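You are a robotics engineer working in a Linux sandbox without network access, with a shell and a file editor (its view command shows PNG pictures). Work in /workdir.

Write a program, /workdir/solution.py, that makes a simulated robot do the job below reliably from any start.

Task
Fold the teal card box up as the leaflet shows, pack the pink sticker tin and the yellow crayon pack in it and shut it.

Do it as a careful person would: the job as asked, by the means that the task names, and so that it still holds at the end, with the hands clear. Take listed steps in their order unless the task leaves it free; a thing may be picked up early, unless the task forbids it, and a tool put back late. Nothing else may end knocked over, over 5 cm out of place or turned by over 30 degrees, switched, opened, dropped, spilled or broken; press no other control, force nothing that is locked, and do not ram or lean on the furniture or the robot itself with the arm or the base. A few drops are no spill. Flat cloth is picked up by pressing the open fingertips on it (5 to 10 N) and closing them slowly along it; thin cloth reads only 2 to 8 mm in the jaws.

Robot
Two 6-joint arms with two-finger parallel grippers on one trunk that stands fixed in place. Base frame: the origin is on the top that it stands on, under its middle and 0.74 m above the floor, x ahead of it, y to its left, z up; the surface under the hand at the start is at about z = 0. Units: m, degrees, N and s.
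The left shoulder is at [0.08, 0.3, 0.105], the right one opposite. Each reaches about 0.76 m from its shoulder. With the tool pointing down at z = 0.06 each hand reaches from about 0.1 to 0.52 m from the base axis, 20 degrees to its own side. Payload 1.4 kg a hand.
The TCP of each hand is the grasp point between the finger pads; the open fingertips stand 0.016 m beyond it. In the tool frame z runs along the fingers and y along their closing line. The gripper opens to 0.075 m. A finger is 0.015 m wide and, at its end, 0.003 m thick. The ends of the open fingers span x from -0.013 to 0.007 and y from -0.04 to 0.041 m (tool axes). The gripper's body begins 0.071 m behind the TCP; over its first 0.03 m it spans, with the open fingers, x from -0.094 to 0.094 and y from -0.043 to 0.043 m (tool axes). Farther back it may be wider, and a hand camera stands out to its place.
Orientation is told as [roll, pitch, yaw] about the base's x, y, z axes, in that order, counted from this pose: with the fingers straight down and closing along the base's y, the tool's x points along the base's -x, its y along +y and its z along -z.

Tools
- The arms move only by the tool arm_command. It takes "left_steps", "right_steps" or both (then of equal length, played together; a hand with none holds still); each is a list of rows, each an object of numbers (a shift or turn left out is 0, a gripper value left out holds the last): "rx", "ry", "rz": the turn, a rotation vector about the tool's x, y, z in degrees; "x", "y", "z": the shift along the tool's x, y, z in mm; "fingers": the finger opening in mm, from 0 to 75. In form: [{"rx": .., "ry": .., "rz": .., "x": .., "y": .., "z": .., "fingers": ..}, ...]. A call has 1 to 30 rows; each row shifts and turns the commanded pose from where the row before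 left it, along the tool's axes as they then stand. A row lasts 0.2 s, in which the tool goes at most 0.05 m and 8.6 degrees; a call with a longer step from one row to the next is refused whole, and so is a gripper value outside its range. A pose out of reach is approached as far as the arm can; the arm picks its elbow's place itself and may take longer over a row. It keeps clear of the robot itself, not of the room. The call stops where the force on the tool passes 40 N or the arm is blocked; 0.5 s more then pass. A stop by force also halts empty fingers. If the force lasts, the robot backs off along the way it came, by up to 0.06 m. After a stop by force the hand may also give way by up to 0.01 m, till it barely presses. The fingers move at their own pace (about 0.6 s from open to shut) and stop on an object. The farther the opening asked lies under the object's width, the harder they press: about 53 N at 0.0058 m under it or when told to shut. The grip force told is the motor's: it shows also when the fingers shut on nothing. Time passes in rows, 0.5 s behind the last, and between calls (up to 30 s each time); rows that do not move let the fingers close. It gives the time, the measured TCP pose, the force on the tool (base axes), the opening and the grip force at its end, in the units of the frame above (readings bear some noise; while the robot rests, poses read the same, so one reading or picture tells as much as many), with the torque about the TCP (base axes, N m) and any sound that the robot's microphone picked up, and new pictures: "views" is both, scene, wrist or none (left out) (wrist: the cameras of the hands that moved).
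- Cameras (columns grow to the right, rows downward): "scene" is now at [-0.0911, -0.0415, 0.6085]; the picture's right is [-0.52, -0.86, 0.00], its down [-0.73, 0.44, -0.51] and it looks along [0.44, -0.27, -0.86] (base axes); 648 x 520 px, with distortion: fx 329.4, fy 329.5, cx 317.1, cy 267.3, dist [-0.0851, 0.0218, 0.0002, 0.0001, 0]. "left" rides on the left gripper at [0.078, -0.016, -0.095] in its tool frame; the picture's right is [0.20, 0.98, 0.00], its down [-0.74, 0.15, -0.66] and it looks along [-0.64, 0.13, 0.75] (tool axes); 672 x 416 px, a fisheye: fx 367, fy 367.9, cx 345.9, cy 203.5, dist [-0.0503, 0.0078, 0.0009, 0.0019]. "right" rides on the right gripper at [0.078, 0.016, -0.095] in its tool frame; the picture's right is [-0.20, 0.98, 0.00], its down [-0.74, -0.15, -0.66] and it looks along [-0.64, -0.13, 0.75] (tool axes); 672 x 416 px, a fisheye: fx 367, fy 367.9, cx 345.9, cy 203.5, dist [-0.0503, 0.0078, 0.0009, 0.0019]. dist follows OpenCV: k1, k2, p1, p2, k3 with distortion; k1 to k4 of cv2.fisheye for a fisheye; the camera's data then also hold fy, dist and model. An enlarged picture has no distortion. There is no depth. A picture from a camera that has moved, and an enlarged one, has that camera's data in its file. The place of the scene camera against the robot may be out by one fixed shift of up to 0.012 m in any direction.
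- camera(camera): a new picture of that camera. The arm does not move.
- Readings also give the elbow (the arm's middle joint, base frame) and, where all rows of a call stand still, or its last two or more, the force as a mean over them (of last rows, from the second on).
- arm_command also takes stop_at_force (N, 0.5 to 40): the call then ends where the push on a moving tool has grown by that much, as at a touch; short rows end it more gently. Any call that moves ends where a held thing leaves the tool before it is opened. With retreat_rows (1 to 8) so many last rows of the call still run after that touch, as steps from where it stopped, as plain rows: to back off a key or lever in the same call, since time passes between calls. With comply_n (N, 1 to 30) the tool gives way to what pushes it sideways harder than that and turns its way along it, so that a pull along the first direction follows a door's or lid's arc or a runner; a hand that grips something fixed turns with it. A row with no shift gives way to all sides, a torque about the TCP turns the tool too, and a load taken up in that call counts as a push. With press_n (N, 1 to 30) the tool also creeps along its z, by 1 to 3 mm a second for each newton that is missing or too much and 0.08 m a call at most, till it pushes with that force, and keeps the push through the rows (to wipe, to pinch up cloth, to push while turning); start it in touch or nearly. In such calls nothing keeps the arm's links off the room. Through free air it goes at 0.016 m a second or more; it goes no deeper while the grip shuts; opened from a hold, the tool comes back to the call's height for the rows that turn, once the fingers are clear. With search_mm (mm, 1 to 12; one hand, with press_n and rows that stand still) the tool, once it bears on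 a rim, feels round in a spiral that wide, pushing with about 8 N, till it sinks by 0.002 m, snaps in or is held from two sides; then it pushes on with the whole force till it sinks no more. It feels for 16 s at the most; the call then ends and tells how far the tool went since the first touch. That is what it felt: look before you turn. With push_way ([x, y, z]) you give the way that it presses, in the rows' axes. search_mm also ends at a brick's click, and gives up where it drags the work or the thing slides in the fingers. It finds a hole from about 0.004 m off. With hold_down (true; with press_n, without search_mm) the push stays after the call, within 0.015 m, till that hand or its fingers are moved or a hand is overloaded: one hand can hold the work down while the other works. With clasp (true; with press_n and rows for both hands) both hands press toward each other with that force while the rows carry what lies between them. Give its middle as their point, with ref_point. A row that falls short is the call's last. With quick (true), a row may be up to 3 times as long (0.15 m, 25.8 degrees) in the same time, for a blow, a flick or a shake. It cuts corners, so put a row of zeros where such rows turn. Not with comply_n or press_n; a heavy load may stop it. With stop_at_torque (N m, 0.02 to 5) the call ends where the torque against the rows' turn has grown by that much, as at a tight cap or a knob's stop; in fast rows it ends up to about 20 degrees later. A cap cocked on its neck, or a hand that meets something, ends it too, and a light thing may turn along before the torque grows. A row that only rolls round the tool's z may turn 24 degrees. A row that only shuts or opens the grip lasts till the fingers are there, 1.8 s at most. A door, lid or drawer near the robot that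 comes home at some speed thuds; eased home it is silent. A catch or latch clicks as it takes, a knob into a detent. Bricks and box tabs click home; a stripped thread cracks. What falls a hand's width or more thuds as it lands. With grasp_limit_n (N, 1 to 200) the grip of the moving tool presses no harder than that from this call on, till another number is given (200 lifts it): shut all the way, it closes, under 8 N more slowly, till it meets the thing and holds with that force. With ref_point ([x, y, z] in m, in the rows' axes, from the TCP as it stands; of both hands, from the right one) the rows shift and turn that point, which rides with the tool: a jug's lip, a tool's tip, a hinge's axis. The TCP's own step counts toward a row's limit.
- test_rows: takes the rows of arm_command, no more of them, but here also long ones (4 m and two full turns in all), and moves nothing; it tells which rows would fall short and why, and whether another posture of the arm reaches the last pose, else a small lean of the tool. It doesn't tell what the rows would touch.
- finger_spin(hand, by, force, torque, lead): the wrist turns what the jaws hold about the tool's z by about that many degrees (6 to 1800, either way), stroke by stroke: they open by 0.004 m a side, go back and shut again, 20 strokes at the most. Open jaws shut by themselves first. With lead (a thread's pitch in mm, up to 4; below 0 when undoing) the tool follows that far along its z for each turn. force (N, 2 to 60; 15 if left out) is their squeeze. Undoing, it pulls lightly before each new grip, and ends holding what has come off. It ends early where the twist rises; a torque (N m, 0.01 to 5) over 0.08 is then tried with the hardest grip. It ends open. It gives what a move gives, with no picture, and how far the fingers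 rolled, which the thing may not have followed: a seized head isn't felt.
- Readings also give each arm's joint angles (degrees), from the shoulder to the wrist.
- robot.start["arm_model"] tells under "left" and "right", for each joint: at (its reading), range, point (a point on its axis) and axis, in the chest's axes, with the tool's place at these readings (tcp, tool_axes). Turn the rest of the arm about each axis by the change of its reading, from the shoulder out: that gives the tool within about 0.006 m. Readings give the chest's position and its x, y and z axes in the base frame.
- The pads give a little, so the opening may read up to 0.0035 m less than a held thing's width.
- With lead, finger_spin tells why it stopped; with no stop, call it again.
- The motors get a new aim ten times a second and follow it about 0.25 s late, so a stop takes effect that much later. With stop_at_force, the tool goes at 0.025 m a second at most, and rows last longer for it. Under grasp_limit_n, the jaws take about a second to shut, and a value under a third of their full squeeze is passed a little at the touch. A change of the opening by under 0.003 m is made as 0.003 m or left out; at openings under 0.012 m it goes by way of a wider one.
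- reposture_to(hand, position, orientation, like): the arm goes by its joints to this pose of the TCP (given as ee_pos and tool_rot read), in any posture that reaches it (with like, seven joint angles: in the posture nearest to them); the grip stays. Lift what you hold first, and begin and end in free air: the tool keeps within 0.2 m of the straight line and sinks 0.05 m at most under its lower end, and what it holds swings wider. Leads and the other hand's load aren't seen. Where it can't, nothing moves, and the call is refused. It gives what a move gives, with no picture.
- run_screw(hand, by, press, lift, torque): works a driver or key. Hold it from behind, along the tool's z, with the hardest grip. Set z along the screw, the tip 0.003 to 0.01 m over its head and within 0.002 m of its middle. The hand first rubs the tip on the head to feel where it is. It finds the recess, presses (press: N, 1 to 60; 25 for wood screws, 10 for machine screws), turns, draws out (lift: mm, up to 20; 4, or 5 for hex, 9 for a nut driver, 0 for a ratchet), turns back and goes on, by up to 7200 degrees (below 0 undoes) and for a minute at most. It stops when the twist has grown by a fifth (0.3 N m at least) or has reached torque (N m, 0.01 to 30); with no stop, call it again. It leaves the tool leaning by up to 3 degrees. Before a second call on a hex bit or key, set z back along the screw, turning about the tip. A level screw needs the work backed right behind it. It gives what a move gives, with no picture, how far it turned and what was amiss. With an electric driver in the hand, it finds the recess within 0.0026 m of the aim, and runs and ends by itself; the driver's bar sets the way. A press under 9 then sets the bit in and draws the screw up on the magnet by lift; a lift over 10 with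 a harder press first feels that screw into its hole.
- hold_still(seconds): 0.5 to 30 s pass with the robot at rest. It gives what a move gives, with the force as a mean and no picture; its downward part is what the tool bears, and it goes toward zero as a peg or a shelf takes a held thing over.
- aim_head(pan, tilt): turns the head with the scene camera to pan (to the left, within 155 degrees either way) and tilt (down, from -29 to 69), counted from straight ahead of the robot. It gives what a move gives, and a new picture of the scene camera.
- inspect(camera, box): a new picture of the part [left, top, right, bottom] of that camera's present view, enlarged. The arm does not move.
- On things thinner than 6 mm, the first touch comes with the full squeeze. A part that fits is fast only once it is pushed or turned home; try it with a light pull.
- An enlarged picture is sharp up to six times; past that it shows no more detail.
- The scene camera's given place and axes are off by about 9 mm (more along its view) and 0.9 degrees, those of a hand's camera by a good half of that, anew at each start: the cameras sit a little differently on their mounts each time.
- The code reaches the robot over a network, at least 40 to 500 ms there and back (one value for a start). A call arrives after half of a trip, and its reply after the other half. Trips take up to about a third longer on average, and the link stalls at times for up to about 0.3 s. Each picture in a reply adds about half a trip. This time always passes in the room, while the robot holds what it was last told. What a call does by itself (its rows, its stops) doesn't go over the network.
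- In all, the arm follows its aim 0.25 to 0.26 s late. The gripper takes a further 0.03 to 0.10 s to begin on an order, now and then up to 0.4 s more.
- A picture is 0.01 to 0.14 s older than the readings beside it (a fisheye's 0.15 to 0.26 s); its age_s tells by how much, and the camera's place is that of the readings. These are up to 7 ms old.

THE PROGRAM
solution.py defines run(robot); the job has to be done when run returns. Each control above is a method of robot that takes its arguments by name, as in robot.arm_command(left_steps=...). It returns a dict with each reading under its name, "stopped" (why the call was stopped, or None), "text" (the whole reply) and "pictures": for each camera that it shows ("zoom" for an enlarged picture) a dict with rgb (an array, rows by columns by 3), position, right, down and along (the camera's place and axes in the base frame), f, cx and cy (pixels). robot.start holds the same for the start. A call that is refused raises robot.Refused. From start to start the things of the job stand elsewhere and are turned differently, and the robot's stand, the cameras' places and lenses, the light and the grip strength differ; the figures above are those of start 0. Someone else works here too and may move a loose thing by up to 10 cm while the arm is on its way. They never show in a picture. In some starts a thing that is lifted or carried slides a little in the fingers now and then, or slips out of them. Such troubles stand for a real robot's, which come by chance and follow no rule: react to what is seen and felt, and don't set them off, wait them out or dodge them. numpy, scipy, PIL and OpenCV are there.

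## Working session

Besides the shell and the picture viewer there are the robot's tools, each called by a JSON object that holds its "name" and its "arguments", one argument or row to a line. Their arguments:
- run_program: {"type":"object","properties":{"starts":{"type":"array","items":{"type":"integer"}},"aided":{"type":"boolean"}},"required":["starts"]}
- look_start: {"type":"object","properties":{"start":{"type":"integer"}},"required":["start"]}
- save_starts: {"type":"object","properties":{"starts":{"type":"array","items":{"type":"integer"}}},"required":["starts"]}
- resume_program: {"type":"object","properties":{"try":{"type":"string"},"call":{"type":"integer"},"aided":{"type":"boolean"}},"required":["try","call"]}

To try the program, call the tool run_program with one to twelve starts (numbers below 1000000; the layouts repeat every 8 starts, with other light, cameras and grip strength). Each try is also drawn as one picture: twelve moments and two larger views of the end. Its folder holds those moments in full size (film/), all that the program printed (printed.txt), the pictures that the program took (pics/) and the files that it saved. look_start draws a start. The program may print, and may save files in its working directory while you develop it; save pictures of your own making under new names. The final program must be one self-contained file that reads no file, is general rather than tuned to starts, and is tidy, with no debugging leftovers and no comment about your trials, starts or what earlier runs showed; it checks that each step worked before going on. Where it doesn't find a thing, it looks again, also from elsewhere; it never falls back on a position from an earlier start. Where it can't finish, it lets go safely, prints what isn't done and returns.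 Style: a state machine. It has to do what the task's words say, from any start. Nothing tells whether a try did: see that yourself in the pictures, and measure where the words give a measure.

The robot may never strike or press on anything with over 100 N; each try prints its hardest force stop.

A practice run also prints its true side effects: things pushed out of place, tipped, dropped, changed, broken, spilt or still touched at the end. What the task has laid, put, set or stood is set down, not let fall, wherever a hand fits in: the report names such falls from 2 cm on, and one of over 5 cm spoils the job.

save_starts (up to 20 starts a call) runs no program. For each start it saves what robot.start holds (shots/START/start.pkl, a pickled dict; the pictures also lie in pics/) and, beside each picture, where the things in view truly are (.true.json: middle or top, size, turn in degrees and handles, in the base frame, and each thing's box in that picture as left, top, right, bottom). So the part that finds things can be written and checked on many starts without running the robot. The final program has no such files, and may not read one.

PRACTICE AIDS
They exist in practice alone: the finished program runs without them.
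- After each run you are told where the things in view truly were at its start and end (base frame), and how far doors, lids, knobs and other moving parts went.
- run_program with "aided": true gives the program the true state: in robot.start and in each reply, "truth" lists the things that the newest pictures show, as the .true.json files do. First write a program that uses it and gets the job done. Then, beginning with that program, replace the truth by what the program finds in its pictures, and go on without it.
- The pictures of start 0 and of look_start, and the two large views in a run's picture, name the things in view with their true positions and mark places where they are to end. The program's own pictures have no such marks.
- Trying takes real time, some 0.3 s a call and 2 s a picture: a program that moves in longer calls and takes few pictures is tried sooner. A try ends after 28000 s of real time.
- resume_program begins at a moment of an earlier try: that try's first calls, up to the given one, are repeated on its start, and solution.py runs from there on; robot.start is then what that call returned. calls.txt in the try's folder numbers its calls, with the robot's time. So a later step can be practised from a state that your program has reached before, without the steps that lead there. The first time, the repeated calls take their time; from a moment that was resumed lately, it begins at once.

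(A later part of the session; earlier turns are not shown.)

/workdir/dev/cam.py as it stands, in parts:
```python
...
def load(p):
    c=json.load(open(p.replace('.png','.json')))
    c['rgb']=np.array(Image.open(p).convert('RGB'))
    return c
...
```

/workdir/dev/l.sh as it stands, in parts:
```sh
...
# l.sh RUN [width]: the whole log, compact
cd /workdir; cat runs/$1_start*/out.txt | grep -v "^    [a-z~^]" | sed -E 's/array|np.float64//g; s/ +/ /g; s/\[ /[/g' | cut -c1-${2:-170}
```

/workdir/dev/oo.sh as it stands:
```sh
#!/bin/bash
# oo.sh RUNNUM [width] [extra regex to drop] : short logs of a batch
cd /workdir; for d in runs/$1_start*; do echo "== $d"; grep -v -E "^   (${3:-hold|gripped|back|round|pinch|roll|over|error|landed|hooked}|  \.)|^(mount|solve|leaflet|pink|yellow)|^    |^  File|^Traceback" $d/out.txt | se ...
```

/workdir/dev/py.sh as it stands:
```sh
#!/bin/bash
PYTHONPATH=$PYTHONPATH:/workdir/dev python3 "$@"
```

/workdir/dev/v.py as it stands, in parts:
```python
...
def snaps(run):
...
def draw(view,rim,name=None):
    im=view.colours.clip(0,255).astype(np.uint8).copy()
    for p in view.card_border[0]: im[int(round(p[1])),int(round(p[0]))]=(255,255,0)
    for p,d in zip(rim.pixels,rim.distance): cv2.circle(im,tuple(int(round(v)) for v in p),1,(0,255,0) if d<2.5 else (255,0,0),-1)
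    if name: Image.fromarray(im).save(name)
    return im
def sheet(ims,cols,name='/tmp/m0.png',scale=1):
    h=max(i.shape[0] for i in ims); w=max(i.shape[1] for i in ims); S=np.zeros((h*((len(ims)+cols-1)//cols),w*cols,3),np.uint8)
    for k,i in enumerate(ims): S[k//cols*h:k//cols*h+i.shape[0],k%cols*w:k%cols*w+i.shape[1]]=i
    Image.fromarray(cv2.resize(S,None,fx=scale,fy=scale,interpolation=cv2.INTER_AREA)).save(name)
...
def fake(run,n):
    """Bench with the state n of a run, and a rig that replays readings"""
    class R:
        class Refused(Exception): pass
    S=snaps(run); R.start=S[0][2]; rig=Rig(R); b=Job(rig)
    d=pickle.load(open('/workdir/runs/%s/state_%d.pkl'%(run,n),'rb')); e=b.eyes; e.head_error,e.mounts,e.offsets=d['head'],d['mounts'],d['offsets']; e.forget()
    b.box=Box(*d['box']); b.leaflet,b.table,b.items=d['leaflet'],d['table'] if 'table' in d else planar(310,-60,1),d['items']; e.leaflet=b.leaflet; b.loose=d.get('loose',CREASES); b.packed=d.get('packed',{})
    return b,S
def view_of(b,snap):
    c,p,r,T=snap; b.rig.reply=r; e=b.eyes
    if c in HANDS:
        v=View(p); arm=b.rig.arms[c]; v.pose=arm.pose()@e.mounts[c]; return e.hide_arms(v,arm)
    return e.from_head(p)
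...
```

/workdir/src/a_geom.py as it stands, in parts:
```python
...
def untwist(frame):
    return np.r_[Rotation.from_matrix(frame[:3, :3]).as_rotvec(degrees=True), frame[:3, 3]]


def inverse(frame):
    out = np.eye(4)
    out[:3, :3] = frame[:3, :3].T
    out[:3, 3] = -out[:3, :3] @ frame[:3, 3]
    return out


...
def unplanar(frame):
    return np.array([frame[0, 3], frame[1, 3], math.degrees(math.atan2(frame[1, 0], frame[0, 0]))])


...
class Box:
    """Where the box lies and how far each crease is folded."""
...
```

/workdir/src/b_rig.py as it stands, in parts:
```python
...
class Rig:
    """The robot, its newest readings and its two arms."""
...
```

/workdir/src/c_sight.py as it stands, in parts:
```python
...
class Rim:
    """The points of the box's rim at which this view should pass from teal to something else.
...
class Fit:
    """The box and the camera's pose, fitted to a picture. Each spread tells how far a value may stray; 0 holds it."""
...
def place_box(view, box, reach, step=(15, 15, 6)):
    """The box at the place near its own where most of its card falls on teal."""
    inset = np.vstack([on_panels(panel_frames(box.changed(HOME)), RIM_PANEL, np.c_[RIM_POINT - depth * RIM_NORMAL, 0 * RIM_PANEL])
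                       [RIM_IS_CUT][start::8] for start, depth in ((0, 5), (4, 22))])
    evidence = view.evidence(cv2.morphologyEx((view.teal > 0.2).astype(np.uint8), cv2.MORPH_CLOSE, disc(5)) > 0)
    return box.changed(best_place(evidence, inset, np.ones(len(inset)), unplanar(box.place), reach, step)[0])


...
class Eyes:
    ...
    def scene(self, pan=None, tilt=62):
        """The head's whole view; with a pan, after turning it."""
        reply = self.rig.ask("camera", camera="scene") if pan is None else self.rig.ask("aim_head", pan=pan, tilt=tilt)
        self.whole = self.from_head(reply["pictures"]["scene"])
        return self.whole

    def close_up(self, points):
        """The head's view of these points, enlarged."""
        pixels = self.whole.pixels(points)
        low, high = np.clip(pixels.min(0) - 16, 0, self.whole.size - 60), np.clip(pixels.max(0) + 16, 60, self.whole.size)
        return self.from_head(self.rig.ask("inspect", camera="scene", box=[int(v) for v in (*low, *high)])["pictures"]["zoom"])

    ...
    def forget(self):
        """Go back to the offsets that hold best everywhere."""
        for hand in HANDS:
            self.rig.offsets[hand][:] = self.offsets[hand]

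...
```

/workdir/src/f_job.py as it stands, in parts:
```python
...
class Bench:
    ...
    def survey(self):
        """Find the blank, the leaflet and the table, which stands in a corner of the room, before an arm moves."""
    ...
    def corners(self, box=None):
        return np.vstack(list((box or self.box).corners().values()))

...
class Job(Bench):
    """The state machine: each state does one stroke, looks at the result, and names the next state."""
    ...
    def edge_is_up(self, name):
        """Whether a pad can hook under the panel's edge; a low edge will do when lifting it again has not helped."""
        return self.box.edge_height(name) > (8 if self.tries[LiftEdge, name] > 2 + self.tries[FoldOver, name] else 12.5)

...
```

```bash
cd /workdir; for s in 8 9 10 11 12 13 14 15; do dev/oo.sh 072 135 'hold|gripped|back|round|pinch|roll|over|error|landed|hooked|press|locate|ready' | awk -v s="== runs/072_start$s" '$0==s{p=1;print;next} /^==/{p=0} /TurnEar/{p=0} p' | grep -v "^MOVE\|^shot\|^\[" | uniq | awk '/^--/{printf "\n%s",$0;next} /^ look/{sub(/ look [0-9]+/,""); sub(/\| S.*/,""); printf " >%s",$0;next} {printf "\n%s",$0}' | sed -E 's/ (side|sticker|crayon)//g; s/LiftEdge/LE/; s/FoldOver/FO/; s/right/r/g; s/left/l/g' | cut -c1-150 | awk '!seen[$0]++'; done
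```

```text
== runs/072_start8
-- LE r 20.0 r (0, 0, -1, 45) > 0.97 [157 -147 5] | rs=8 S 60 2m
-- LE r 18.3 r (0, 0, -1, 45) > 0.97 [154 -147 5] | rs=17 S 72 3m
-- FO r 15.5 r (30, -22, 0, 1) [-50 60] > 0.97 [153 -148 4] | rs=82 rfe=-12 rbe=-12 S 92 4m
-- Carry lid 20.0 r > 0.99 [234 -30 -35] 
-- LE l 19.4 r (15, 0, 1, 45)
STOPPED row 1 (r hand):  40 N 
HITCH fold_sides r arm: row 1 (r hand):  40 N  > 1.00 [234 -30 -35] 
-- LE l 15.9 r (30, 0, 1, 45)
HITCH fold_sides r arm: row 1 (row 1: the arm can't take that pose from this posture; short by 0.0 m and 4.0 degrees) > 0.99 [236 -31 -35] | ls=8 S 13
-- LE l 15.4 r (0, 0, 1, 45) > 1.00 [238 -32 -35] | ls=17 S 142 5m
-- FO l 14.6 l (15, -30, 25, 1) [50 -60] > 1.00 [240 -32 -35] | ls=80 lfe=-10 lbe=-8 S 161 6m
-- FO l 12.4 l (15, -30, 12, 1) [0 -60] > 0.99 [240 -32 -35] | ls=90 lfe=-30 lbe=-26 S 180 7m

== runs/072_start9
SLIDE yellow pack [314.3 -128.7 33.9] [0 -240 0] 11.6 1.2
-- Slide yellow pack 14.7 r
 item (([311 , -129.9, 33.6]), (5.312890508818782)) [314.3 -128.7 33.9] [0.303, -0.127, 0.008] 34.0
HITCH make_room the yellow pack is not under the hand > 0.99 [189 108 38] 
 item (([310.4, -129.7, 33.5]), (5.334964268374032)) [314.3 -128.7 33.9] [0.303, -0.127, 0.008] 34.0
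-- Slide yellow pack 14.3 r
 item (([311.3, -131.1, 33.7]), (0.3409734162487548)) [314.3 -128.7 33.9] [0.303, -0.127, 0.008] 34.0 > 0.99 [189 108 38] 
SLIDE pink tin [49.8 -156.6 161.5] [150 -90 0] 40.2 6.5
-- Slide pink tin 12.1 l
 item (([57.7, -163.4, 163.4]), (2.041776597388589)) [49.8 -156.6 161.5] [0.04, -0.155, 0.009] -18.0 > 0.99 [189 108 38] 
SLIDE pink tin [200 -257.5 162.6] [240 -30 0] 18.8 4.8
-- Slide pink tin 13.7 r
 item (([196.7, -260.8, 162.8]), (1.709998185334326)) [200 -257.5 162.6] [0.19, -0.256, 0.009] -17.0 > 0.99 [189 108 38] 
SLIDE pink tin [444.9 -285.6 162.9] [0 -90 0] 3.7 0.4
-- Slide pink tin 14.7 r
 item (([438.6, -286.5, 164.7]), (0.7473430064265244)) [444.9 -285.6 162.9] [0.434, -0.283, 0.009] -17.0 > 0.99 [189 108 38] 
-- LE r 20.0 l (0, 0, 1, 45) > 0.99 [190 110 38] | rs=10 S 117 4m
-- LE r 18.7 l (-15, 0, 1, 45) > 0.99 [189 112 38] | rs=23 S 129 4m
-- FO r 15.6 l (0, -30, -12, 1) [-50 -60] > 0.99 [190 112 38] | rs=85 rfe=-38 rbe=-38 S 148 5m
-- LE l 18.8 l (-30, 0, -1, 45) > 0.98 [189 113 38] | ls=4 S 160 6m
-- LE l 18.2 l (-30, 0, -1, 45) > 0.98 [191 115 39] | ls=11 S 172 7m
-- LE l 17.1 l (-15, 0, -1, 45) > 0.98 [193 118 40] 
-- FO l 10.0 r (-30, -22, -25, -1) [50 60]
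 unsure 431 0.84 > 0.84 [196 118 41] lfe+6 | ls=76 lfe=-4 lbe=-7 S 207 9m
-- FO l 10.2 r (-15, -30, -25, -1) [50 60]
STOPPED row 2 (r hand):  47 N 
HITCH fold_sides r arm: row 2 (r hand):  47 N  > 0.99 [203 119 44] | ls=85 lbe=-10 S 233 10m
-- Carry lid 20.0 l > 0.97 [211 101 22] | ls=82 S 243 11m

== runs/072_start10
SLIDE yellow pack [220.4 -144.1 4.6] [30 -240 0] 10.8 1.2
-- Slide yellow pack 14.7 r
 item (([215.6, -149.5, 4.4]), (0.2174575101538787)) [220.4 -144.1 4.6] [0.219, -0.141, 0.008] 6.0 > 0.98 [165 125 12] 
SLIDE pink tin [39.3 -104.3 9.1] [240 -180 0] 21.9 5.3
-- Slide pink tin 13.4 r
 item (([36.8, -104.7, 9.5]), (0.40183976936707866)) [39.3 -104.3 9.1] [0.037, -0.107, 0.009] 11.0 > 0.98 [165 125 12] 
SLIDE pink tin [267.4 -273.2 8.9] [210 -90 0] 4.3 1.1
-- Slide pink tin 14.7 r
 item (([258.3, -281.7, 10.9]), (5.886086495873951)) [267.4 -273.2 8.9] [0.271, -0.269, 0.009] 11.0
HITCH make_room the pink tin is not under the hand > 0.98 [165 125 12] 
-- Slide pink tin 14.1 r
 item (([257.4, -279.2, 7.6]), (0.7649247831538467)) [267.4 -273.2 8.9] [0.271, -0.269, 0.009] 11.0 > 0.97 [165 125 12] 
-- LE r 20.0 l (0, 0, 1, 45)
STOPPED row 8 (l hand):  40 N 
HITCH fold_sides l arm: row 8 (l hand):  40 N  > 0.97 [166 126 12] | rs=7 S 99 4m
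-- LE r 18.1 l (30, 0, 1, 45) > 0.98 [158 128 11] 
-- LE r 17.9 l (30, 0, 1, 45) > 0.98 [149 129 10] | rs=15 S 125 5m
-- FO r 9.6 l (-30, -30, -12, 1) [-50 -60] > 0.98 [149 129 10] | rs=86 rfe=-37 rbe=-37 S 144 6m
-- Carry lid 18.5 l > 0.97 [286 42 39] 
-- LE l 20.0 l (0, 0, -1, 45)
HITCH fold_sides l arm: row 1 (row 1: the arm can't take that pose from this posture; short by 0.0 m and 3.0 degrees) > 0.98 [287 43 39] | ls=6 S 169 
-- LE l 18.5 l (-30, 0, -1, 45) > 0.98 [288 45 40] | ls=10 S 181 8m
-- LE l 18.5 l (-15, 0, -1, 45)
STOPPED row 7 (l hand):  40 N 
HITCH fold_sides l arm: row 7 (l hand):  40 N  > 0.98 [288 47 40] 
-- FO l 19.8 r (0, -30, 0, 1) [50 -60] > 0.98 [289 47 40] | ls=82 lfe=-38 lbe=-38 S 216 10m

== runs/072_start11
HITCH get_ready the blank is not where it was seen
SLIDE yellow pack [221.3 -223.4 29.2] [30 -120 0] 36.8 1.4
-- Slide yellow pack 14.7 r
 item (([213.9, -227.9, 29.7]), (0.1218960314722235)) [221.3 -223.4 29.2] [0.21, -0.225, 0.008] 27.0 > 0.98 [190 111 -8] 
SLIDE pink tin [67 -172.4 33.5] [270 -60 0] 39.4 7.8
-- Slide pink tin 6.5 r
 item (([67.8, -176.9, 33.9]), (13.993653710949266)) [67 -172.4 33.5] [0.059, -0.168, 0.009] 31.0
HITCH make_room the pink tin is not under the hand > 0.98 [190 111 -8] 
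 item (([67.9, -177.1, 33.9]), (14.052499634848632)) [67 -172.4 33.5] [0.059, -0.168, 0.009] 31.0
HITCH make_room the pink tin is not under the hand > 0.99 [190 111 -8] 
-- Slide pink tin 6.2 r
 item (([67.8, -177 , 34 ]), (13.967030762844301)) [67 -172.4 33.5] [0.059, -0.168, 0.009] 31.0
-- Slide pink tin 5.5 r
 item (([67.6, -177 , 34 ]), (13.96896815350585)) [67 -172.4 33.5] [0.059, -0.168, 0.009] 31.0
-- Slide pink tin 0.4 r
 item (([68.1, -177.1, 33.8]), (12.362160385055285)) [67 -172.4 33.5] [0.059, -0.168, 0.009] 31.0
 item (([67.8, -177 , 34 ]), (13.969560461932325)) [67 -172.4 33.5] [0.059, -0.168, 0.009] 31.0
-- Slide pink tin 1.6 r
 item (([68 , -177.1, 34 ]), (13.981753586581888)) [67 -172.4 33.5] [0.059, -0.168, 0.009] 31.0
-- Slide pink tin 4.7 r
 item (([67.8, -177 , 34 ]), (12.330106056185631)) [67 -172.4 33.5] [0.059, -0.168, 0.009] 31.0
-- LE r 20.0 l (0, 0, 1, 45) > 0.98 [191 112 -8] | rs=6 S 191 7m
-- LE r 18.7 l (15, 0, 1, 45) > 0.99 [182 115 -10] | rs=11 S 204 8m
-- LE r 18.4 l (30, 0, 1, 45)
row 12 (l hand): the held thing l the tool; the commanded pose is now the measured one > 0.98 [180 117 -10] | rs=15 S 217 9m
-- FO r 14.7 l (0, -30, -12, -1) [-50 -60]
 register l 60 0.98 [3 -0.6 2.8] > 0.99 [179 118 -10] | rs=79 S 237 10m
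-- FO r 14.2 l (0, -30, -25, -1) [-50 -60] > 0.98 [179 118 -9] | rs=84 rfe=-8 rbe=-6 S 256 11m
-- Carry lid 20.0 l > 0.99 [252 26 40] 
-- LE l 20.0 l (0, 0, -1, 45) > 0.99 [250 25 40] | ls=3 S 279 13m
-- LE l 19.9 l (0, 0, -1, 45) > 0.99 [250 26 40] 
-- LE l 16.6 l (0, 0, -1, 45) > 0.99 [249 25 40] 
-- LE l 17.6 l (-15, 0, -1, 45)
STOPPED row 7 (l hand):  40 N 
HITCH fold_sides l arm: row 7 (l hand):  40 N  > 0.99 [248 26 40] | ls=8 S 322 15m
-- FO l 13.6 r (-15, -30, 0, 1) [50 -110] > 0.99 [249 28 39] | ls=83 lfe=-10 lbe=-10 S 343 16m

== runs/072_start12
SLIDE yellow pack [324.2 -171.5 37.7] [0 -180 0] 9.4 1.3
-- Slide yellow pack 14.7 r
 item (([319.2, -175.8, 38 ]), (5.439047918741013)) [324.2 -171.5 37.7] [0.315, -0.17, 0.008] 39.0
HITCH make_room the yellow pack is not under the hand > 0.98 [175 114 18] 
 item (([318.9, -176.1, 37.7]), (7.084700600972726)) [324.2 -171.5 37.7] [0.315, -0.17, 0.008] 39.0
-- Slide yellow pack 14.4 r
 item (([320.6, -176.7, 38.8]), (0.5707412539599883)) [324.2 -171.5 37.7] [0.315, -0.17, 0.008] 39.0 > 0.98 [175 114 18] 
SLIDE pink tin [149.6 -158.7 1.9] [300 -120 0] 10.1 5.7
-- Slide pink tin 14.7 r
 item (([148.5, -161.3, 2 ]), (0.5541269303521155)) [149.6 -158.7 1.9] [0.141, -0.159, 0.009] 3.0 > 0.98 [175 114 18] 
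SLIDE pink tin [455 -276.1 2.2] [30 -90 0] 4.2 0.5
 item (([447.6, -280.2, 1.8]), (1.1025234996112567)) [455 -276.1 2.2] [0.448, -0.273, 0.009] 3.0 > 0.98 [175 114 18] 
-- LE r 20.0 l (0, 0, 1, 45) > 0.98 [176 115 18] | rs=7 S 102 4m
-- LE r 18.5 l (30, 0, 1, 45) > 0.98 [177 116 18] | rs=16 S 114 4m
-- FO r 14.4 l (0, -22, 0, 1) [-50 -60] > 0.98 [177 117 18] | rs=87 rfe=-38 rbe=-38 S 133 5m
-- Carry lid 20.0 l > 0.97 [238 -31 47] 
-- LE l 20.0 l (0, 0, -1, 45) > 0.97 [237 -32 47] | ls=6 S 157 6m
-- LE l 18.8 l (15, 0, -1, 45) > 0.98 [237 -31 47] | ls=11 S 170 7m
-- LE l 18.0 l (-15, 0, -1, 45) > 0.98 [242 -22 48] | ls=15 S 184 7m
-- FO l 19.1 r (30, -30, 0, 1) [50 -60]
 unsure 464 0.81 > 0.81 [242 -21 48] | ls=83 lfe=-36 lbe=-36 S 207 9m

== runs/072_start13
SLIDE pink tin [46.9 -459.4 161.9] [0 -30 0] 30.0 0.2
-- Slide pink tin 14.7 r
 item (([47.7, -460.1, 161.1]), (0.6617380121539098)) [46.9 -459.4 161.9] [0.042, -0.456, 0.009] -19.0 > 0.99 [184 -140 -9] 
SLIDE pink tin [54.1 -485.3 163 ] [0 -30 0] 5.2 0.2
 item (([48.4, -492.4, 161.1]), (0.7468365026389726)) [54.1 -485.3 163 ] [0.041, -0.488, 0.009] -18.0 > 0.98 [184 -140 -9] 
-- LE r 20.0 r (0, 0, -1, 45) > 0.98 [186 -141 -9] 
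-- LE r 19.1 r (0, 0, -1, 45) > 0.99 [186 -143 -9] | rs=12 S 99 3m
-- LE r 16.6 r (-15, 0, -1, 45) > 0.98 [183 -143 -9] | rs=24 S 111 4m
-- FO r 16.7 r (30, -30, 12, 1) [-50 60] > 0.99 [183 -143 -9] | rs=85 rfe=-22 rbe=-25 S 130 5m
-- Carry lid 18.4 r > 0.99 [285 -113 11] 
-- LE l 16.0 l (0, 10, -1, 45)
HITCH fold_sides l arm: row 1 (row 1: the arm can't take that pose from this posture; short by 0.0 m and 5.0 degrees) > 0.99 [293 -110 12] | ls=8 S 15
-- LE l 14.9 l (15, 10, -1, 45)
HITCH fold_sides l arm: row 1 (row 1: the arm can't take that pose from this posture; short by 0.0 m and 4.0 degrees) > 0.99 [304 -105 13] | ls=18 S 1
-- FO l 14.1 l (30, -30, 25, -1) [50 -60] > 0.98 [305 -103 12] | ls=86 lfe=-38 lbe=-38 S 193 8m
-- Carry lid 20.0 r > 0.99 [267 -102 12] 

== runs/072_start14
-- LE r 20.0 r (0, 0, -1, 45) > 0.99 [215 -122 1] | rs=10 S 57 2m
-- LE r 19.2 r (0, 0, -1, 45) > 0.99 [203 -123 -1] | rs=19 S 69 3m
-- FO r 14.4 r (0, -22, 0, -1) [-50 60] > 0.99 [204 -123 -1] | rs=88 rfe=-38 rbe=-38 S 88 4m
-- Carry lid 18.2 l > 0.99 [274 81 -1] 
-- LE l 20.0 l (0, 0, -1, 45) > 0.98 [274 81 -1] | ls=8 S 111 5m
-- LE l 19.4 l (0, 0, -1, 45) > 0.99 [280 83 0] 
-- LE l 15.7 l (15, 0, -1, 45) > 1.00 [292 84 1] | rfe=-28 S 137 6m
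-- FO l 12.0 r (-15, -30, 0, 1) [50 110] > 0.99 [297 80 3] | ls=80 rfe=-15 lfe=-9 lbe=-9 S 156 7m
-- FO l 8.6 r (-15, -30, -12, 1) [50 110] > 0.99 [297 80 3] | ls=90 lfe=-27 lbe=-27 S 175 8m

== runs/072_start15
-- LE r 19.4 r (-15, 0, -1, 45) > 0.99 [265 -218 52] | rs=9 S 56 2m
-- LE r 16.3 r (-15, 0, -1, 45) > 0.98 [266 -219 52] | rs=16 S 70 3m
-- FO r 7.4 l (-30, -15, -12, 1) [-50 -60] > 0.98 [263 -219 53] rfe+4 | rs=83 rfe=-28 rbe=-28 S 89 3m
-- Carry lid 20.0 r > 0.95 [283 -279 53] rfe+4 
-- LE l 14.8 r (-30, -10, -1, 45) > 0.95 [282 -276 53] | ls=10 S 113 4m
-- LE l 12.0 r (-30, -10, -1, 45) > 0.95 [282 -274 53] | ls=22 S 127 5m
-- FO l 12.1 r (-30, -30, -25, -1) [50 60]
STOPPED row 2 (r hand):  44 N 
HITCH fold_sides r arm: row 2 (r hand):  44 N  > 0.92 [300 -270 60] | ls=82 lfe=-10 lbe=-12 S 152 5m
```

```bash
cd /workdir; cat runs/072_start{8,10,11,14}/out.txt | awk '/^--/{p=($2=="LiftEdge")} p' | grep -v "^MOVE\|register" | sed -E 's/array|np.float64//g; s/ +/ /g; s/\[ /[/g; s/ box [-0-9 ]* 0 / /; s/look.*\]( [a-z]+[-+][0-9]+)* \|/>/; s/\| STATE.*//; s/-- LiftEdge//; s/ side [0-9.]+//; s/ call [0-9]+//; s/stopped in.*limit at//; s/\(the readings.*measured one//; s/pinch|roll|tip//g; s/^HITCH.*//' | cut -c1-100 | awk '/^ *(right|left)/{printf "\n%s",$0;next}{printf "|%s",$0}' | sed -E 's/ +/ /g' | cut -c1-230
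```

```text
 right right (0, 0, -1, 45)| r [-0.6 28.1 1.2] lag [-0.6 -1.6 -0. ] F [-3. 1.8 21.7] gap 62.5 | r [-1.8 16.8 25.4] lag [-1.8 7.7 0.6] F [-1. 1.3 3.9] gap 53.5 rs=8| > rs=8 
 right right (0, 0, -1, 45)| r [0.9 27.5 1.2] lag [0.9 -2.1 -0.1] F [-3. 2. 21.4] gap 64.4 | r [-1.1 13.2 25.8] lag [-1.1 4.3 0.3] F [-0.7 1.6 2.9] gap 55.3 rs=17| > rs=17 
 left right (15, 0, 1, 45)|STOPPED 40 N {'left_ee_pos': [0.2889, 0.3726, 0.2056], 'left_ft_force': [-0.6, -0.2, -1.2], 'left_|| > 
 left right (30, 0, 1, 45)| r [29.8 28. -0.2] lag [-0.1 -1.6 0. ] F [1.8 0.6 20.6] gap 66.4 | r [29. 16.5 24. ] lag [-0.9 8. -0.8] F [-3. 2.6 5. ] gap 59.2 ls=8|| > ls=8 
 left right (0, 0, 1, 45)| r [-1.1 27.1 -0.8] lag [-1. -2.5 0. ] F [1.7 1.9 23. ] gap 66.2 | r [-2.5 13.1 23. ] lag [-2.5 4.6 -1.2] F [-1. 2.2 4.1] gap 58.7 ls=17| > ls=17 
 right left (0, 0, 1, 45)| l [-2.3 26. 1.1] lag [-2.3 -3.7 -0.2] F [3. 2.4 21.7] gap 63.5 |STOPPED 40 N {'left_ee_pos': [0.2784, 0.158, 0.029], 'left_ft_force': [-2.2, 0.6, 4.1], 'left_join|| > rs=7 
 right left (30, 0, 1, 45)| l [27.9 25.6 0.3] lag [-2.1 -4. -0.2] F [1.7 1.3 23.3] gap 62.3 | l [29.4 16.7 26. ] lag [-0.6 7.9 2.2] F [0.8 -0.7 7.5] gap 54.1 | > 
 right left (30, 0, 1, 45)| l [26.9 25.6 0.1] lag [-3.1 -4. -0.2] F [2.9 1.6 23.1] gap 63.3 | l [28.5 14.4 26.3] lag [-1.5 5.8 2.3] F [-1.8 2.4 4.1] gap 53.6 rs=15| > rs=15 
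 left left (0, 0, -1, 45)| l [3.2 28.5 -0.8] lag [3.2 -1.2 0.1] F [-2.2 1.8 20.8] gap 64.4 | l [3.6 17.4 22.7] lag [3.6 8.6 -0.7] F [2. 2.1 3.5] gap 56.8 ls=6|| > ls=6 
 left left (-30, 0, -1, 45)| l [-26.9 26.8 -0.9] lag [3. -2.9 0.1] F [-1.2 1.8 21.9] gap 66.9 | l [-26.7 15. 24.3] lag [3.3 6.5 -0.1] F [2.9 3.7 5.9] gap 60.0 ls=10| > ls=10 
 left left (-15, 0, -1, 45)| l [-13.2 28. -0.9] lag [1.8 -1.7 0. ] F [-2.1 1.7 21.8] gap 65.0 |STOPPED 40 N {'left_ee_pos': [0.2165, -0.0296, 0.0335], 'left_ft_force': [1.5, -1.5, 0.4], 'left_j|| > 
 right left (0, 0, 1, 45)| l [-2.8 27.4 0.6] lag [-2.8 -2.2 0. ] F [2.3 1.5 22.9] gap 63.0 | l [-0.9 16. 26.5] lag [-0.9 7.4 2.4] F [0.5 -0.3 7.2] gap 53.9 rs=6| > rs=6 
 right left (15, 0, 1, 45)| l [13. 25.2 1. ] lag [-2. -4.5 0. ] F [2.6 2.2 22. ] gap 63.7 | l [14.9 16.7 26.7] lag [-0.1 8.1 1.8] F [1.2 3.1 4.5] gap 54.6 rs=11| > rs=11 
 right left (30, 0, 1, 45)| l [28.4 25.3 1.1] lag [-1.6 -4.3 0. ] F [1.9 1.1 21.5] gap 63.0 |stopped in row 12 (left hand): the held thing left the tool; the commanded pose is now the measured | l [28.7 19.4 28.6] lag [0. 0. 0.] F
 left left (0, 0, -1, 45)| l [1.3 28.7 -0.5] lag [1.2 -0.9 -0. ] F [-3.1 1.6 22.5] gap 67.2 | l [2. 15.3 23.4] lag [1.9 6.3 -1.7] F [0.9 1.1 2.9] gap 59.8 ls=3| > ls=3 
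 left left (0, 0, -1, 45)| l [1.6 27.7 -0.8] lag [1.5 -1.9 0.1] F [-0.2 0.2 19.9] gap 65.5 | l [2. 13.3 21.8] lag [1.9 4.5 -2.1] F [2.8 0.5 2.9] gap 58.1 ls=5| > 
 left left (0, 0, -1, 45)| l [1.5 29.5 -0.6] lag [1.4 -0.1 -0. ] F [-1.5 0.8 22.7] gap 64.0 | l [2.2 15.5 20.5] lag [2.1 6. -3.3] F [3.4 0.8 4.6] gap 54.2 | > 
 left left (-15, 0, -1, 45)| l [-14.7 27.8 -0.5] lag [0.3 -1.8 0. ] F [-2.6 2. 22. ] gap 66.1 |STOPPED 40 N {'left_ee_pos': [0.1674, -0.0698, 0.0341], 'left_ft_force': [2.0, -1.6, 3.6], 'left_j|| > ls=8 
 right right (0, 0, -1, 45)| r [1.7 27.1 0.3] lag [1.8 -2.5 0. ] F [-3.2 0.8 21.6] gap 64.8 | r [-0.4 15.6 26.7] lag [-0.4 6.8 1.9] F [-0.3 -2.2 9.4] gap 55.4 rs=10| > rs=10 
 right right (0, 0, -1, 45)| r [1.2 25.4 0.8] lag [1.2 -4.3 0. ] F [-5.5 2.3 21.6] gap 64.4 | r [-1.7 15.4 26.4] lag [-1.7 6.5 1.4] F [-2. 1.5 6. ] gap 55.1 rs=19| > rs=19 
 left left (0, 0, -1, 45)| l [0.7 26.7 -0.2] lag [0.6 -3. 0. ] F [-2.3 3.7 20.7] gap 65.5 | l [2.3 13.8 25.5] lag [2.2 5.5 1.3] F [2. 2.8 3.1] gap 58.3 ls=8| > ls=8 
 left left (0, 0, -1, 45)| l [2. 27.6 -0.2] lag [1.9 -2. 0.1] F [-2.8 5. 21.8] gap 64.4 | l [3.4 14.1 24.8] lag [3.3 5.7 1. ] F [0.6 1.6 1.2] gap 55.4 | > 
 left left (15, 0, -1, 45)| l [15.9 27.2 -0.7] lag [0.8 -2.4 0. ] F [-3.1 1.8 19.9] gap 64.4 | l [16.6 12.9 22.7] lag [1.5 4.4 -0.7] F [0.6 2.3 0.7] gap 55.4 rfe=-29| > rfe=-28 
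```

```bash
cd /workdir; sed -n '/^ITEMS/,/^class Eyes/p' src/c_sight.py | sed -n '/^def find_item/,/^def [a-z_]*(/p' | head -60; grep -n "^CLEARLY\|^ITEMS\|^HUES" src/*.py; cat > /tmp/t1.py <<'EOF'
from v import *
ims=[]
for run,cam,k in (('072_start9','right',0),('072_start10','right',2),('072_start11','right',1),('072_start12','right',0)):
    S=snaps(run); first=min(int(f.split('_')[-1][:-4]) for f in __import__('glob').glob('/workdir/runs/%s/state_*.pkl'%run))
    L=[s for s in S if s[0]==cam and s[2].get('call',0)>first]
    ims.append(L[k][1]['rgb']); print(run,L[k][2]['call'],first)
S=snaps('072_start11'); ims+= [s[1]['rgb'] for s in S if s[0]=='zoom'][:1]+[s[1]['rgb'] for s in S if s[0]=='scene'][:1]
ims=[cv2.resize(i,(560,int(560*i.shape[0]/i.shape[1])))[:400] for i in ims]
sheet(ims,3,scale=0.85)
EOF
dev/py.sh /tmp/t1.py
```

```text
def find_item(view, name, floor=0.0):
    """The place of the item, by its colour and outline, and by how many mm the outline misses; None if it is not in view."""
    red, green, blue = np.moveaxis(view.colours / (view.colours.sum(-1, keepdims=True) + 30), -1, 0)
    if name.startswith("pink"):
        own, coloured_from = (red + blue - 2 * green > 0.05) & (red > green), 12.0
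    else:
        own, coloured_from = (red + green - 2 * blue > 0.24) & (red > green - 0.02), 0.0
    size, found = ITEMS[name], []
    top = along_outline(np.array(mirrored([(size[0] / 2, -size[1] / 2), size[:2] / 2])), 2)[0]
    body = np.vstack([np.c_[top, np.full(len(top), floor + z)] for z in (coloured_from, size[2])])
    ways = np.array([(np.cos(turn), np.sin(turn)) for turn in np.radians(np.arange(0, 360, 10))]).T
    own = cv2.morphologyEx(cv2.morphologyEx(own.astype(np.uint8), cv2.MORPH_CLOSE, disc(5)), cv2.MORPH_OPEN, disc(5))
    for blob in cv2.findContours(own, cv2.RETR_EXTERNAL, cv2.CHAIN_APPROX_NONE)[0]:
        outline = view.on_level(blob[:, 0], floor + size[2])
        (x, y), (length, width), yaw = cv2.minAreaRect(outline[:, :2].astype(np.float32))
        if not 0.12 < length * width / (size[0] * size[1]) < 2.2 or math.hypot(x, y) > 780 or x < -80:
            continue
        guess, outermost = planar(x, y, yaw + 90 * (width > length)), blob[(blob[:, 0] @ ways).argmax(0), 0]
        cut = view.beside_dark(outermost, ways.T) | view.sample(view.blind & ~view.dark, outermost + 4 * ways.T, True)

        def errors(values):
            beyond = (view.pixels(carry(guess @ planar(*values), body)) @ ways).max(0) - dot(outermost, ways.T) - 0.5
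            return np.where(cut, np.minimum(beyond, 0), beyond)

        values = least_squares(errors, np.zeros(3), [20, 20, 15], 8)[0]
        grain = np.linalg.norm(outline[0] - view.pose[:3, 3]) / view.focal[0]
        miss = (np.percentile(np.abs(errors(values)), 80) - 0.5) * grain + 60 * max(cut.mean() - 0.3, 0)
        found.append((guess @ planar(*values), miss))
    return min(found, key=lambda fit: fit[1], default=None)


# ---------------------------------------------------------------- the eyes

FINGERTIPS = np.array([[5.0, -39.0, TIP], [5.0, 39.0, TIP]])


def find_fingertips(views, mount):
src/c_sight.py:397:ITEMS = {"pink sticker tin": np.array([85.0, 54.0, 17.0]), "yellow crayon pack": np.array([100.0, 50.0, 16.0])}
src/c_sight.py:398:CLEARLY = 3.0
072_start9 45 43
072_start10 68 42
072_start11 121 108
072_start12 43 41
```

View /tmp/m0.png

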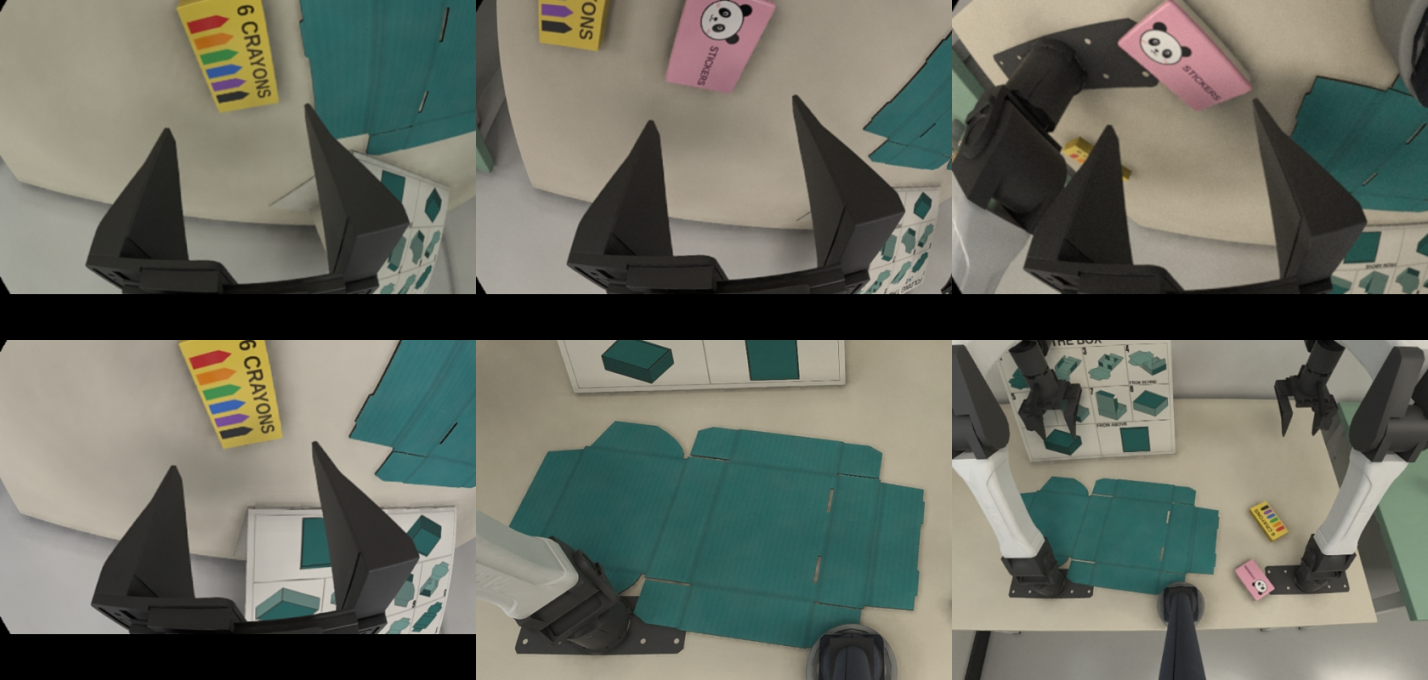

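```bash
cd /workdir; sed -n '/^def place_box/,/^def [a-z_]*(.*):$/p' src/c_sight.py | head -40; sed -n '/^class Fit/,/^def /p' src/c_sight.py | head -32; cat > /tmp/t1.py <<'EOF'
from v import *
S=snaps('072_start11')
class R:
    class Refused(Exception): pass
    start=S[0][2]
rig=Rig(R); b=Job(rig); it=iter(S)
print([(s[0],s[2]['call']) for s in S[:8]])
def ask(c,**k):
    if c in('aim_head','inspect','camera'):
        s=next(it); rig.reply=s[2]|{'pictures':{s[0]:s[1]}}; return rig.reply
rig.ask=ask; b.survey(); print(unplanar(b.box.place))
b.eyes.forget(); b.eyes.scene(0); view=b.eyes.close_up(b.corners()); p=place_box(view,b.box,(120,120,30)); print(unplanar(p.place))
ims=[draw(view,Rim(view,p))]
fit=Fit(view,p,30,(1.0,12)); print(fit.share,fit.count,unplanar(fit.box.place),untwist(inverse(view.pose)@fit.pose))
view.pose=fit.pose; ims.append(draw(view,Rim(view,fit.box))); sheet(ims,2,scale=0.8)
EOF
dev/py.sh /tmp/t1.py
```

```text
def place_box(view, box, reach, step=(15, 15, 6)):
    """The box at the place near its own where most of its card falls on teal."""
    inset = np.vstack([on_panels(panel_frames(box.changed(HOME)), RIM_PANEL, np.c_[RIM_POINT - depth * RIM_NORMAL, 0 * RIM_PANEL])
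                       [RIM_IS_CUT][start::8] for start, depth in ((0, 5), (4, 22))])
    evidence = view.evidence(cv2.morphologyEx((view.teal > 0.2).astype(np.uint8), cv2.MORPH_CLOSE, disc(5)) > 0)
    return box.changed(best_place(evidence, inset, np.ones(len(inset)), unplanar(box.place), reach, step)[0])


def find_blank(view):
class Fit:
    """The box and the camera's pose, fitted to a picture. Each spread tells how far a value may stray; 0 holds it."""

    def __init__(self, view, box, place=0, camera=(0, 0), folds=None, reaches=NEAR):
        folds = folds or {}
        spreads = np.r_[place, place, 0.4 * place, np.repeat(camera, 3), list(folds.values())]

        def model(free):
            values = np.zeros(len(spreads))
            values[spreads > 0] = free
            angles = {name: box.folds[name] + change for name, change in zip(folds, values[9:])}
            return box.changed(box.place @ planar(*values[:3]), angles), view.pose @ twist(values[3:9])

        free, covariance, self.rim = align(view, model, spreads[spreads > 0], reaches)
        self.box, self.pose = model(free)
        self.doubts = dict(zip(folds, np.sqrt(np.diag(covariance))[len(free) - len(folds):]))
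        self.count, self.share = self.rim.share()

    def merit(self):
        return self.count * (self.share - 0.4)


def place_box(view, box, reach, step=(15, 15, 6)):
[('scene', 1), ('scene', 2), ('scene', 3), ('scene', 4), ('scene', 9), ('zoom', 10), ('scene', 11), ('scene', 12)]
[190.2 113.9  -7.8]
[178.5 164.9   4.2]
0.15037593984962405 266 [185.2 160.8   3.3] [ 0.7  0.6 -0.4 -0.7 -1.6 -5.3]
```

View /tmp/m0.png

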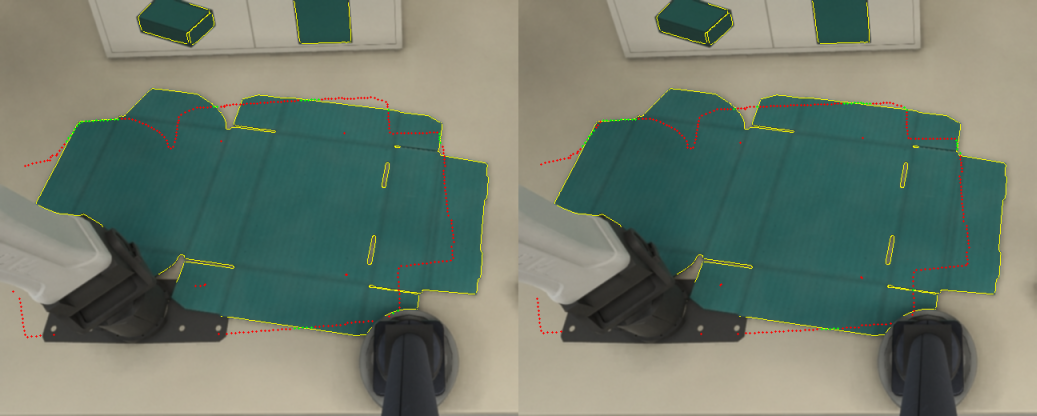

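```bash
cd /workdir; sed -E 's/array|np.float64//g; s/ +/ /g; s/\[ /[/g' runs/072_start15/out.txt | grep -v "^ hold\|^MOVE" | grep -B9 -A7 -m1 "not made out" | cut -c1-170; grep -n LEAF runs/072_start15/out.txt; grep -B4 -m1 LEAF runs/072_start15/out.txt | cut -c1-150; sed -n '/^def seek_box/,/^def [a-z_]*(.*):$/p' src/c_sight.py | head -16
```

```text
 round l tip [96.5 59.5 36.7] lag [2.2 0.8 -0.5] F [-1.9 -3.4 1.2] gap 4.2 box 321 -303 59 0 rs=98
 back l tip [97.5 105.8 39.2] lag [4.1 -6.1 1.9] F [-0.4 -4.2 0.8] gap 47.2 box 319 -303 60 0 rs=121
 look 389 0.92 at [318. -303. 60.] err [-12.7 -3.2 -0.6] | | STATE 229 10m
-- Carry lid 20.0 right call 229
 gripped r tip [96.5 0.8 34.1] lag [-0.8 0.3 0.8] F [0.4 -0. 0.4] gap 2.5 box 316 -305 60 0 
 unsure 275 0.38
 unsure 275 0.38
 unsure 275 0.38
 look 275 0.38 at [251. -195. 75.] err [-28.1 4.8 -11.6] rs-10 ls+3 rfe-17 rbe+20 lfe-11 lbe+38 bw+48 l-12 rlw+121 llw+5 | lbe=-49 | STATE 251 12m
HITCH turn_ears the box is not made out
 unsure 213 0.41
 unsure 213 0.41
 unsure 213 0.41
 look 213 0.41 at [251. -195. 75.] err [-22.7 8. -9.5] rs-4 rfe-11 rbe+30 lfe+20 lbe+38 fw+7 wt+44 bw+58 rlw+117 llw-6 | | STATE 262 12m
HITCH recover the box is not made out
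 unsure 264 0.36
 unsure 264 0.36
113:LEAFLET MOVED [10. 14.  4.]
   look 193 0.67 at [ 251. -195.   75.] err [-16.2   1.5  -0.5] rs+3 ls-3 rfe+34 lbe-11 bw+58 l+5 rlw+46 llw+9 |  | STATE 281 14m
HITCH recover the box is not made out
   unsure 240 0.6
   look 160 0.84 at [ 251. -195.   75.] err [-10.8  -0.   -0.5] rs+3 ls-3 rfe+34 lbe-3 fw+132 bw+56 l+4 rlw+46 llw+8 |  | STATE 285 14m
LEAFLET MOVED [10. 14.  4.]
def seek_box(view, box, variants):
    """The box in whichever of these shapes fits the picture best, near its place or farther off."""
    shapes = [box.changed(folds=folds) for folds in variants]
    return max((Fit(view, seed, 15, folds=dict.fromkeys(folds, 10.0)) for shape, folds in zip(shapes, variants)
                for seed in (shape, place_box(view, shape, (135, 135, 48)))), key=Fit.merit).box


def family(name):
```

```bash
cd /workdir; grep -B1 -m1 "Carry lid 20.0 right call 229" runs/072_start15/out.txt | head -1; sed -n '/^def follow/,/^def [a-z_]*(.*):$/p' src/c_sight.py | head -34; cat > /tmp/t1.py <<'EOF'
from v import *
b,S=fake('072_start15',229)
L=[s for s in S if 229<s[2]['call']<=251]; print([(s[0],s[2]['call']) for s in L])
LK=pickle.load(open('/workdir/runs/072_start15/looks.pkl','rb'))
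ims=[]
b.eyes.whole=view_of(b,[s for s in S if s[0]=='scene' and s[2]['call']<229][-1])
for c,gs,m,l,p in LK:
    if 229<c<=251:
        s=[s for s in L if s[2]['call']==c][0]; v=view_of(b,s); print(c,[unplanar(g[0]) for g in gs],unplanar(p))
        ims.append(draw(v,Rim(v,Box(*gs[0]))))
ims=ims[:2]+[s[1]['rgb'] for s in L if s[0]=='scene'][:1]
sheet(ims,3,scale=0.7)
EOF
dev/py.sh /tmp/t1.py
```

```text
def follow(view, box, moved, loose, place=0, camera=(0, 0), reaches=NEAR):
    """Fit the box to a picture; the moved creases are sought anew, and so are the loose ones that don't agree with it."""
    fit = Fit(view, box, place, camera, reaches=reaches)
    given, doubted = view.pose, set(moved)
    for _ in range(2):
        box, view.pose = fit.box, fit.pose
        for name in loose:
            count, share = Rim(view, box, among=[name]).share(within=3.5)
            if name != "wall top" and (name in moved or count > 5 and share < 0.6):
                box = scan_fold(view, box, name, 0.03 if name in doubted else 0.07)
                doubted |= set(bent(name, 0))
        moved, spreads = (), dict.fromkeys(raised(box), 2.0) | dict.fromkeys(doubted, 8.0)
        fit = Fit(view, box, place, camera, {name: spreads[name] for name in loose if name in spreads}, (7, 5, 4, 3))
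    view.pose = given
    return fit


SHEET = shift(0, -96, 0) @ spin("x", -26)
SHEET_CORNERS = carry(SHEET, [(u, 0, w) for u in (-215, 215) for w in (0, 300)])
SHEET_RIM = carry(SHEET, [(u, 0, w) for u in range(-180, 181, 30) for w in (10, 130, 260)])
DRAWINGS = [(u, w) for u in (-147, -50, 48, 151) for w in (142, 230)] + [(u + aside, 52) for u in (-100, 101) for aside in (-22, 22)]
MARGINS = ([(u, w) for u in (-200, -98, 0, 100, 202) for w in (120, 185, 280)] + [(u, 52) for u in (-185, -25, 0, 35, 170)]
           + [(u, w) for u in (-147, -50, 48, 151) for w in (98, 187)])
LOW_DRAWINGS = ([(-151, 59), (-111, 91), (-48, 67), (-49, 45), (-86, 17), (-150, 43)], [(64, 16), (138, 16), (138, 84), (64, 84)])


def find_leaflet(view, box):
[('right', 231), ('zoom', 239), ('scene', 240), ('zoom', 242), ('right', 244), ('zoom', 246), ('left', 248), ('zoom', 251)]
239 [array([ 205.3, -186.2,   59.5]), array([ 305.3, -306.2,   59.5])] [ 206.4 -183.7   62.3]
242 [array([ 223.6, -189.8,   63.5])] [ 223.2 -190.5   63.4]
246 [array([ 222.5, -199.4,   60.9])] [ 223.2 -190.4   63.4]
251 [array([ 169.5, -219.9,   13.2])] [ 170.6 -225.5   12.2]
```

View /tmp/m0.png

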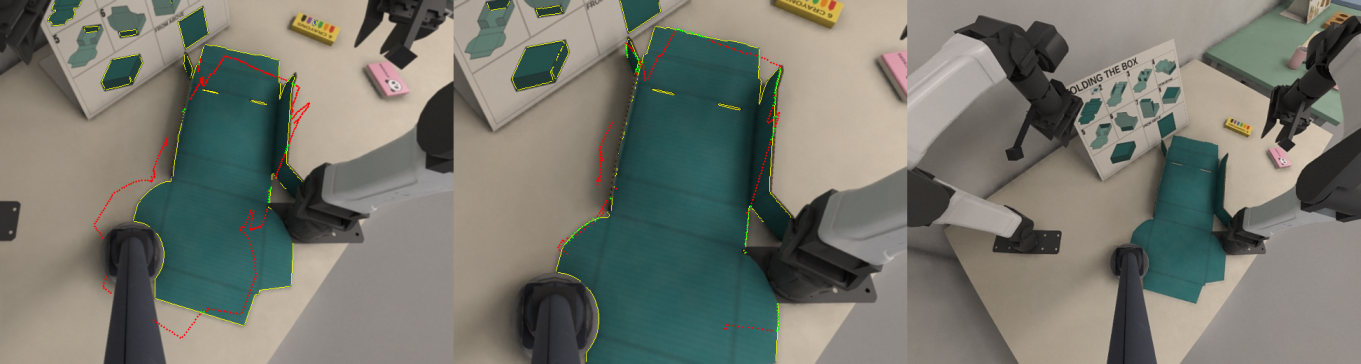

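```bash
cd /workdir; grep -A9 "def evidence" src/c_sight.py; sed -n '/^def best_place/,/^class Fit/p' src/c_sight.py | head -24; sed -n '/^def find_blank/,/^def seek_box/p' src/c_sight.py; sed -n '/^class Eyes/,$p' src/c_sight.py | sed -n '/def register/,$p'
```

```text
    def evidence(self, mask, unknown=False):
        """A function of points: 1 where the mask holds, -1 where it doesn't, 0 where that can't be seen."""
        layer = cv2.GaussianBlur(np.where(mask, 1, np.where(self.blind, 0, -1)).astype(np.float32) * ~np.asarray(unknown), (0, 0), 1.5)
        return lambda points: self.sample(layer, self.pixels(points))

    def pixels(self, points, pose=None):
        x, y, z = np.moveaxis(carry(inverse(self.pose if pose is None else pose), points), -1, 0)
        radius, k = np.hypot(x, y) + 1e-9, self.lens
        angle = np.minimum(np.arctan2(radius, z), 1.4 if self.fisheye else 1.15)
        r = angle if self.fisheye else np.tan(angle)
def best_place(evidence, points, weights, middle, reach, step):
    """The place within reach of middle (x, y, yaw) at which the weighted points agree best with the evidence,
    and that agreement, from -1 to 1."""
    middle, reach, step = (np.array(values, float) for values in (middle, reach, step))
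    for _ in range(4):
        xs, ys, yaws = (m + s * np.arange(-(r // s), r // s + 1) for m, r, s in zip(middle, reach, step))
        grid = np.array([(x, y, 0) for x in xs for y in ys])
        scores = np.array([evidence(carry(spin("z", yaw), points) + grid[:, None]) @ weights for yaw in yaws])
        turn, spot = np.unravel_index(scores.argmax(), scores.shape)
        middle, reach, step = np.r_[grid[spot, :2], yaws[turn]], np.minimum(reach, 1.3 * step), step / 2.5
    return planar(*middle), scores.max() / np.abs(weights).sum()


NEAR, FAR = (24, 16, 11, 8, 6, 4, 3), (60, 45, 30, 20, 14, 10, 7, 5, 4, 3)


class Fit:
def find_blank(view):
    """The flat blank, wherever it lies, and the camera's pose that goes with it."""
    return max((Fit(view, place_box(view, Box(planar(220, 0, yaw)), (150, 330, 24)), 30, (1.0, 12)) for yaw in range(0, 360, 45)),
               key=Fit.merit)


def seek_box(view, box, variants):
    def register(self, arm, box, loose, needed):
        """Set the arm's offsets to those that hold just here, by how its camera sees the box; gives the box as seen."""
        view = self.wrist(arm)
        fit = Fit(view, box, camera=(0.8, 6), folds={name: 1.5 for name in raised(box) if name in loose}, reaches=FAR[1:])
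        if fit.count >= 30 and fit.share < 0.75:
            closer = follow(view, box, (), loose, camera=(0.8, 6), reaches=FAR[1:])
            P("   closer", fit.count, round(fit.share, 2), closer.count, round(closer.share, 2))
            fit = closer if closer.share > 0.85 and closer.merit() > fit.merit() + 15 else fit
        true = fit.pose @ inverse(self.mounts[arm.hand])
        error = true[:3, 3] - arm.pose()[:3, 3]
        if fit.count < 70 or fit.share < 0.8 or np.linalg.norm(error) > 8: P("   register", arm.hand, fit.count, round(fit.share, 2), error)
        if fit.count < 30 and not needed:
            return box
        if fit.count < 30 or fit.share < 0.62 or np.linalg.norm(error) > 22:
            raise Hitch("the box is not where it was seen")
        arm.offsets += joints_for(arm.hand, true) - arm.joints()
        return fit.box
```

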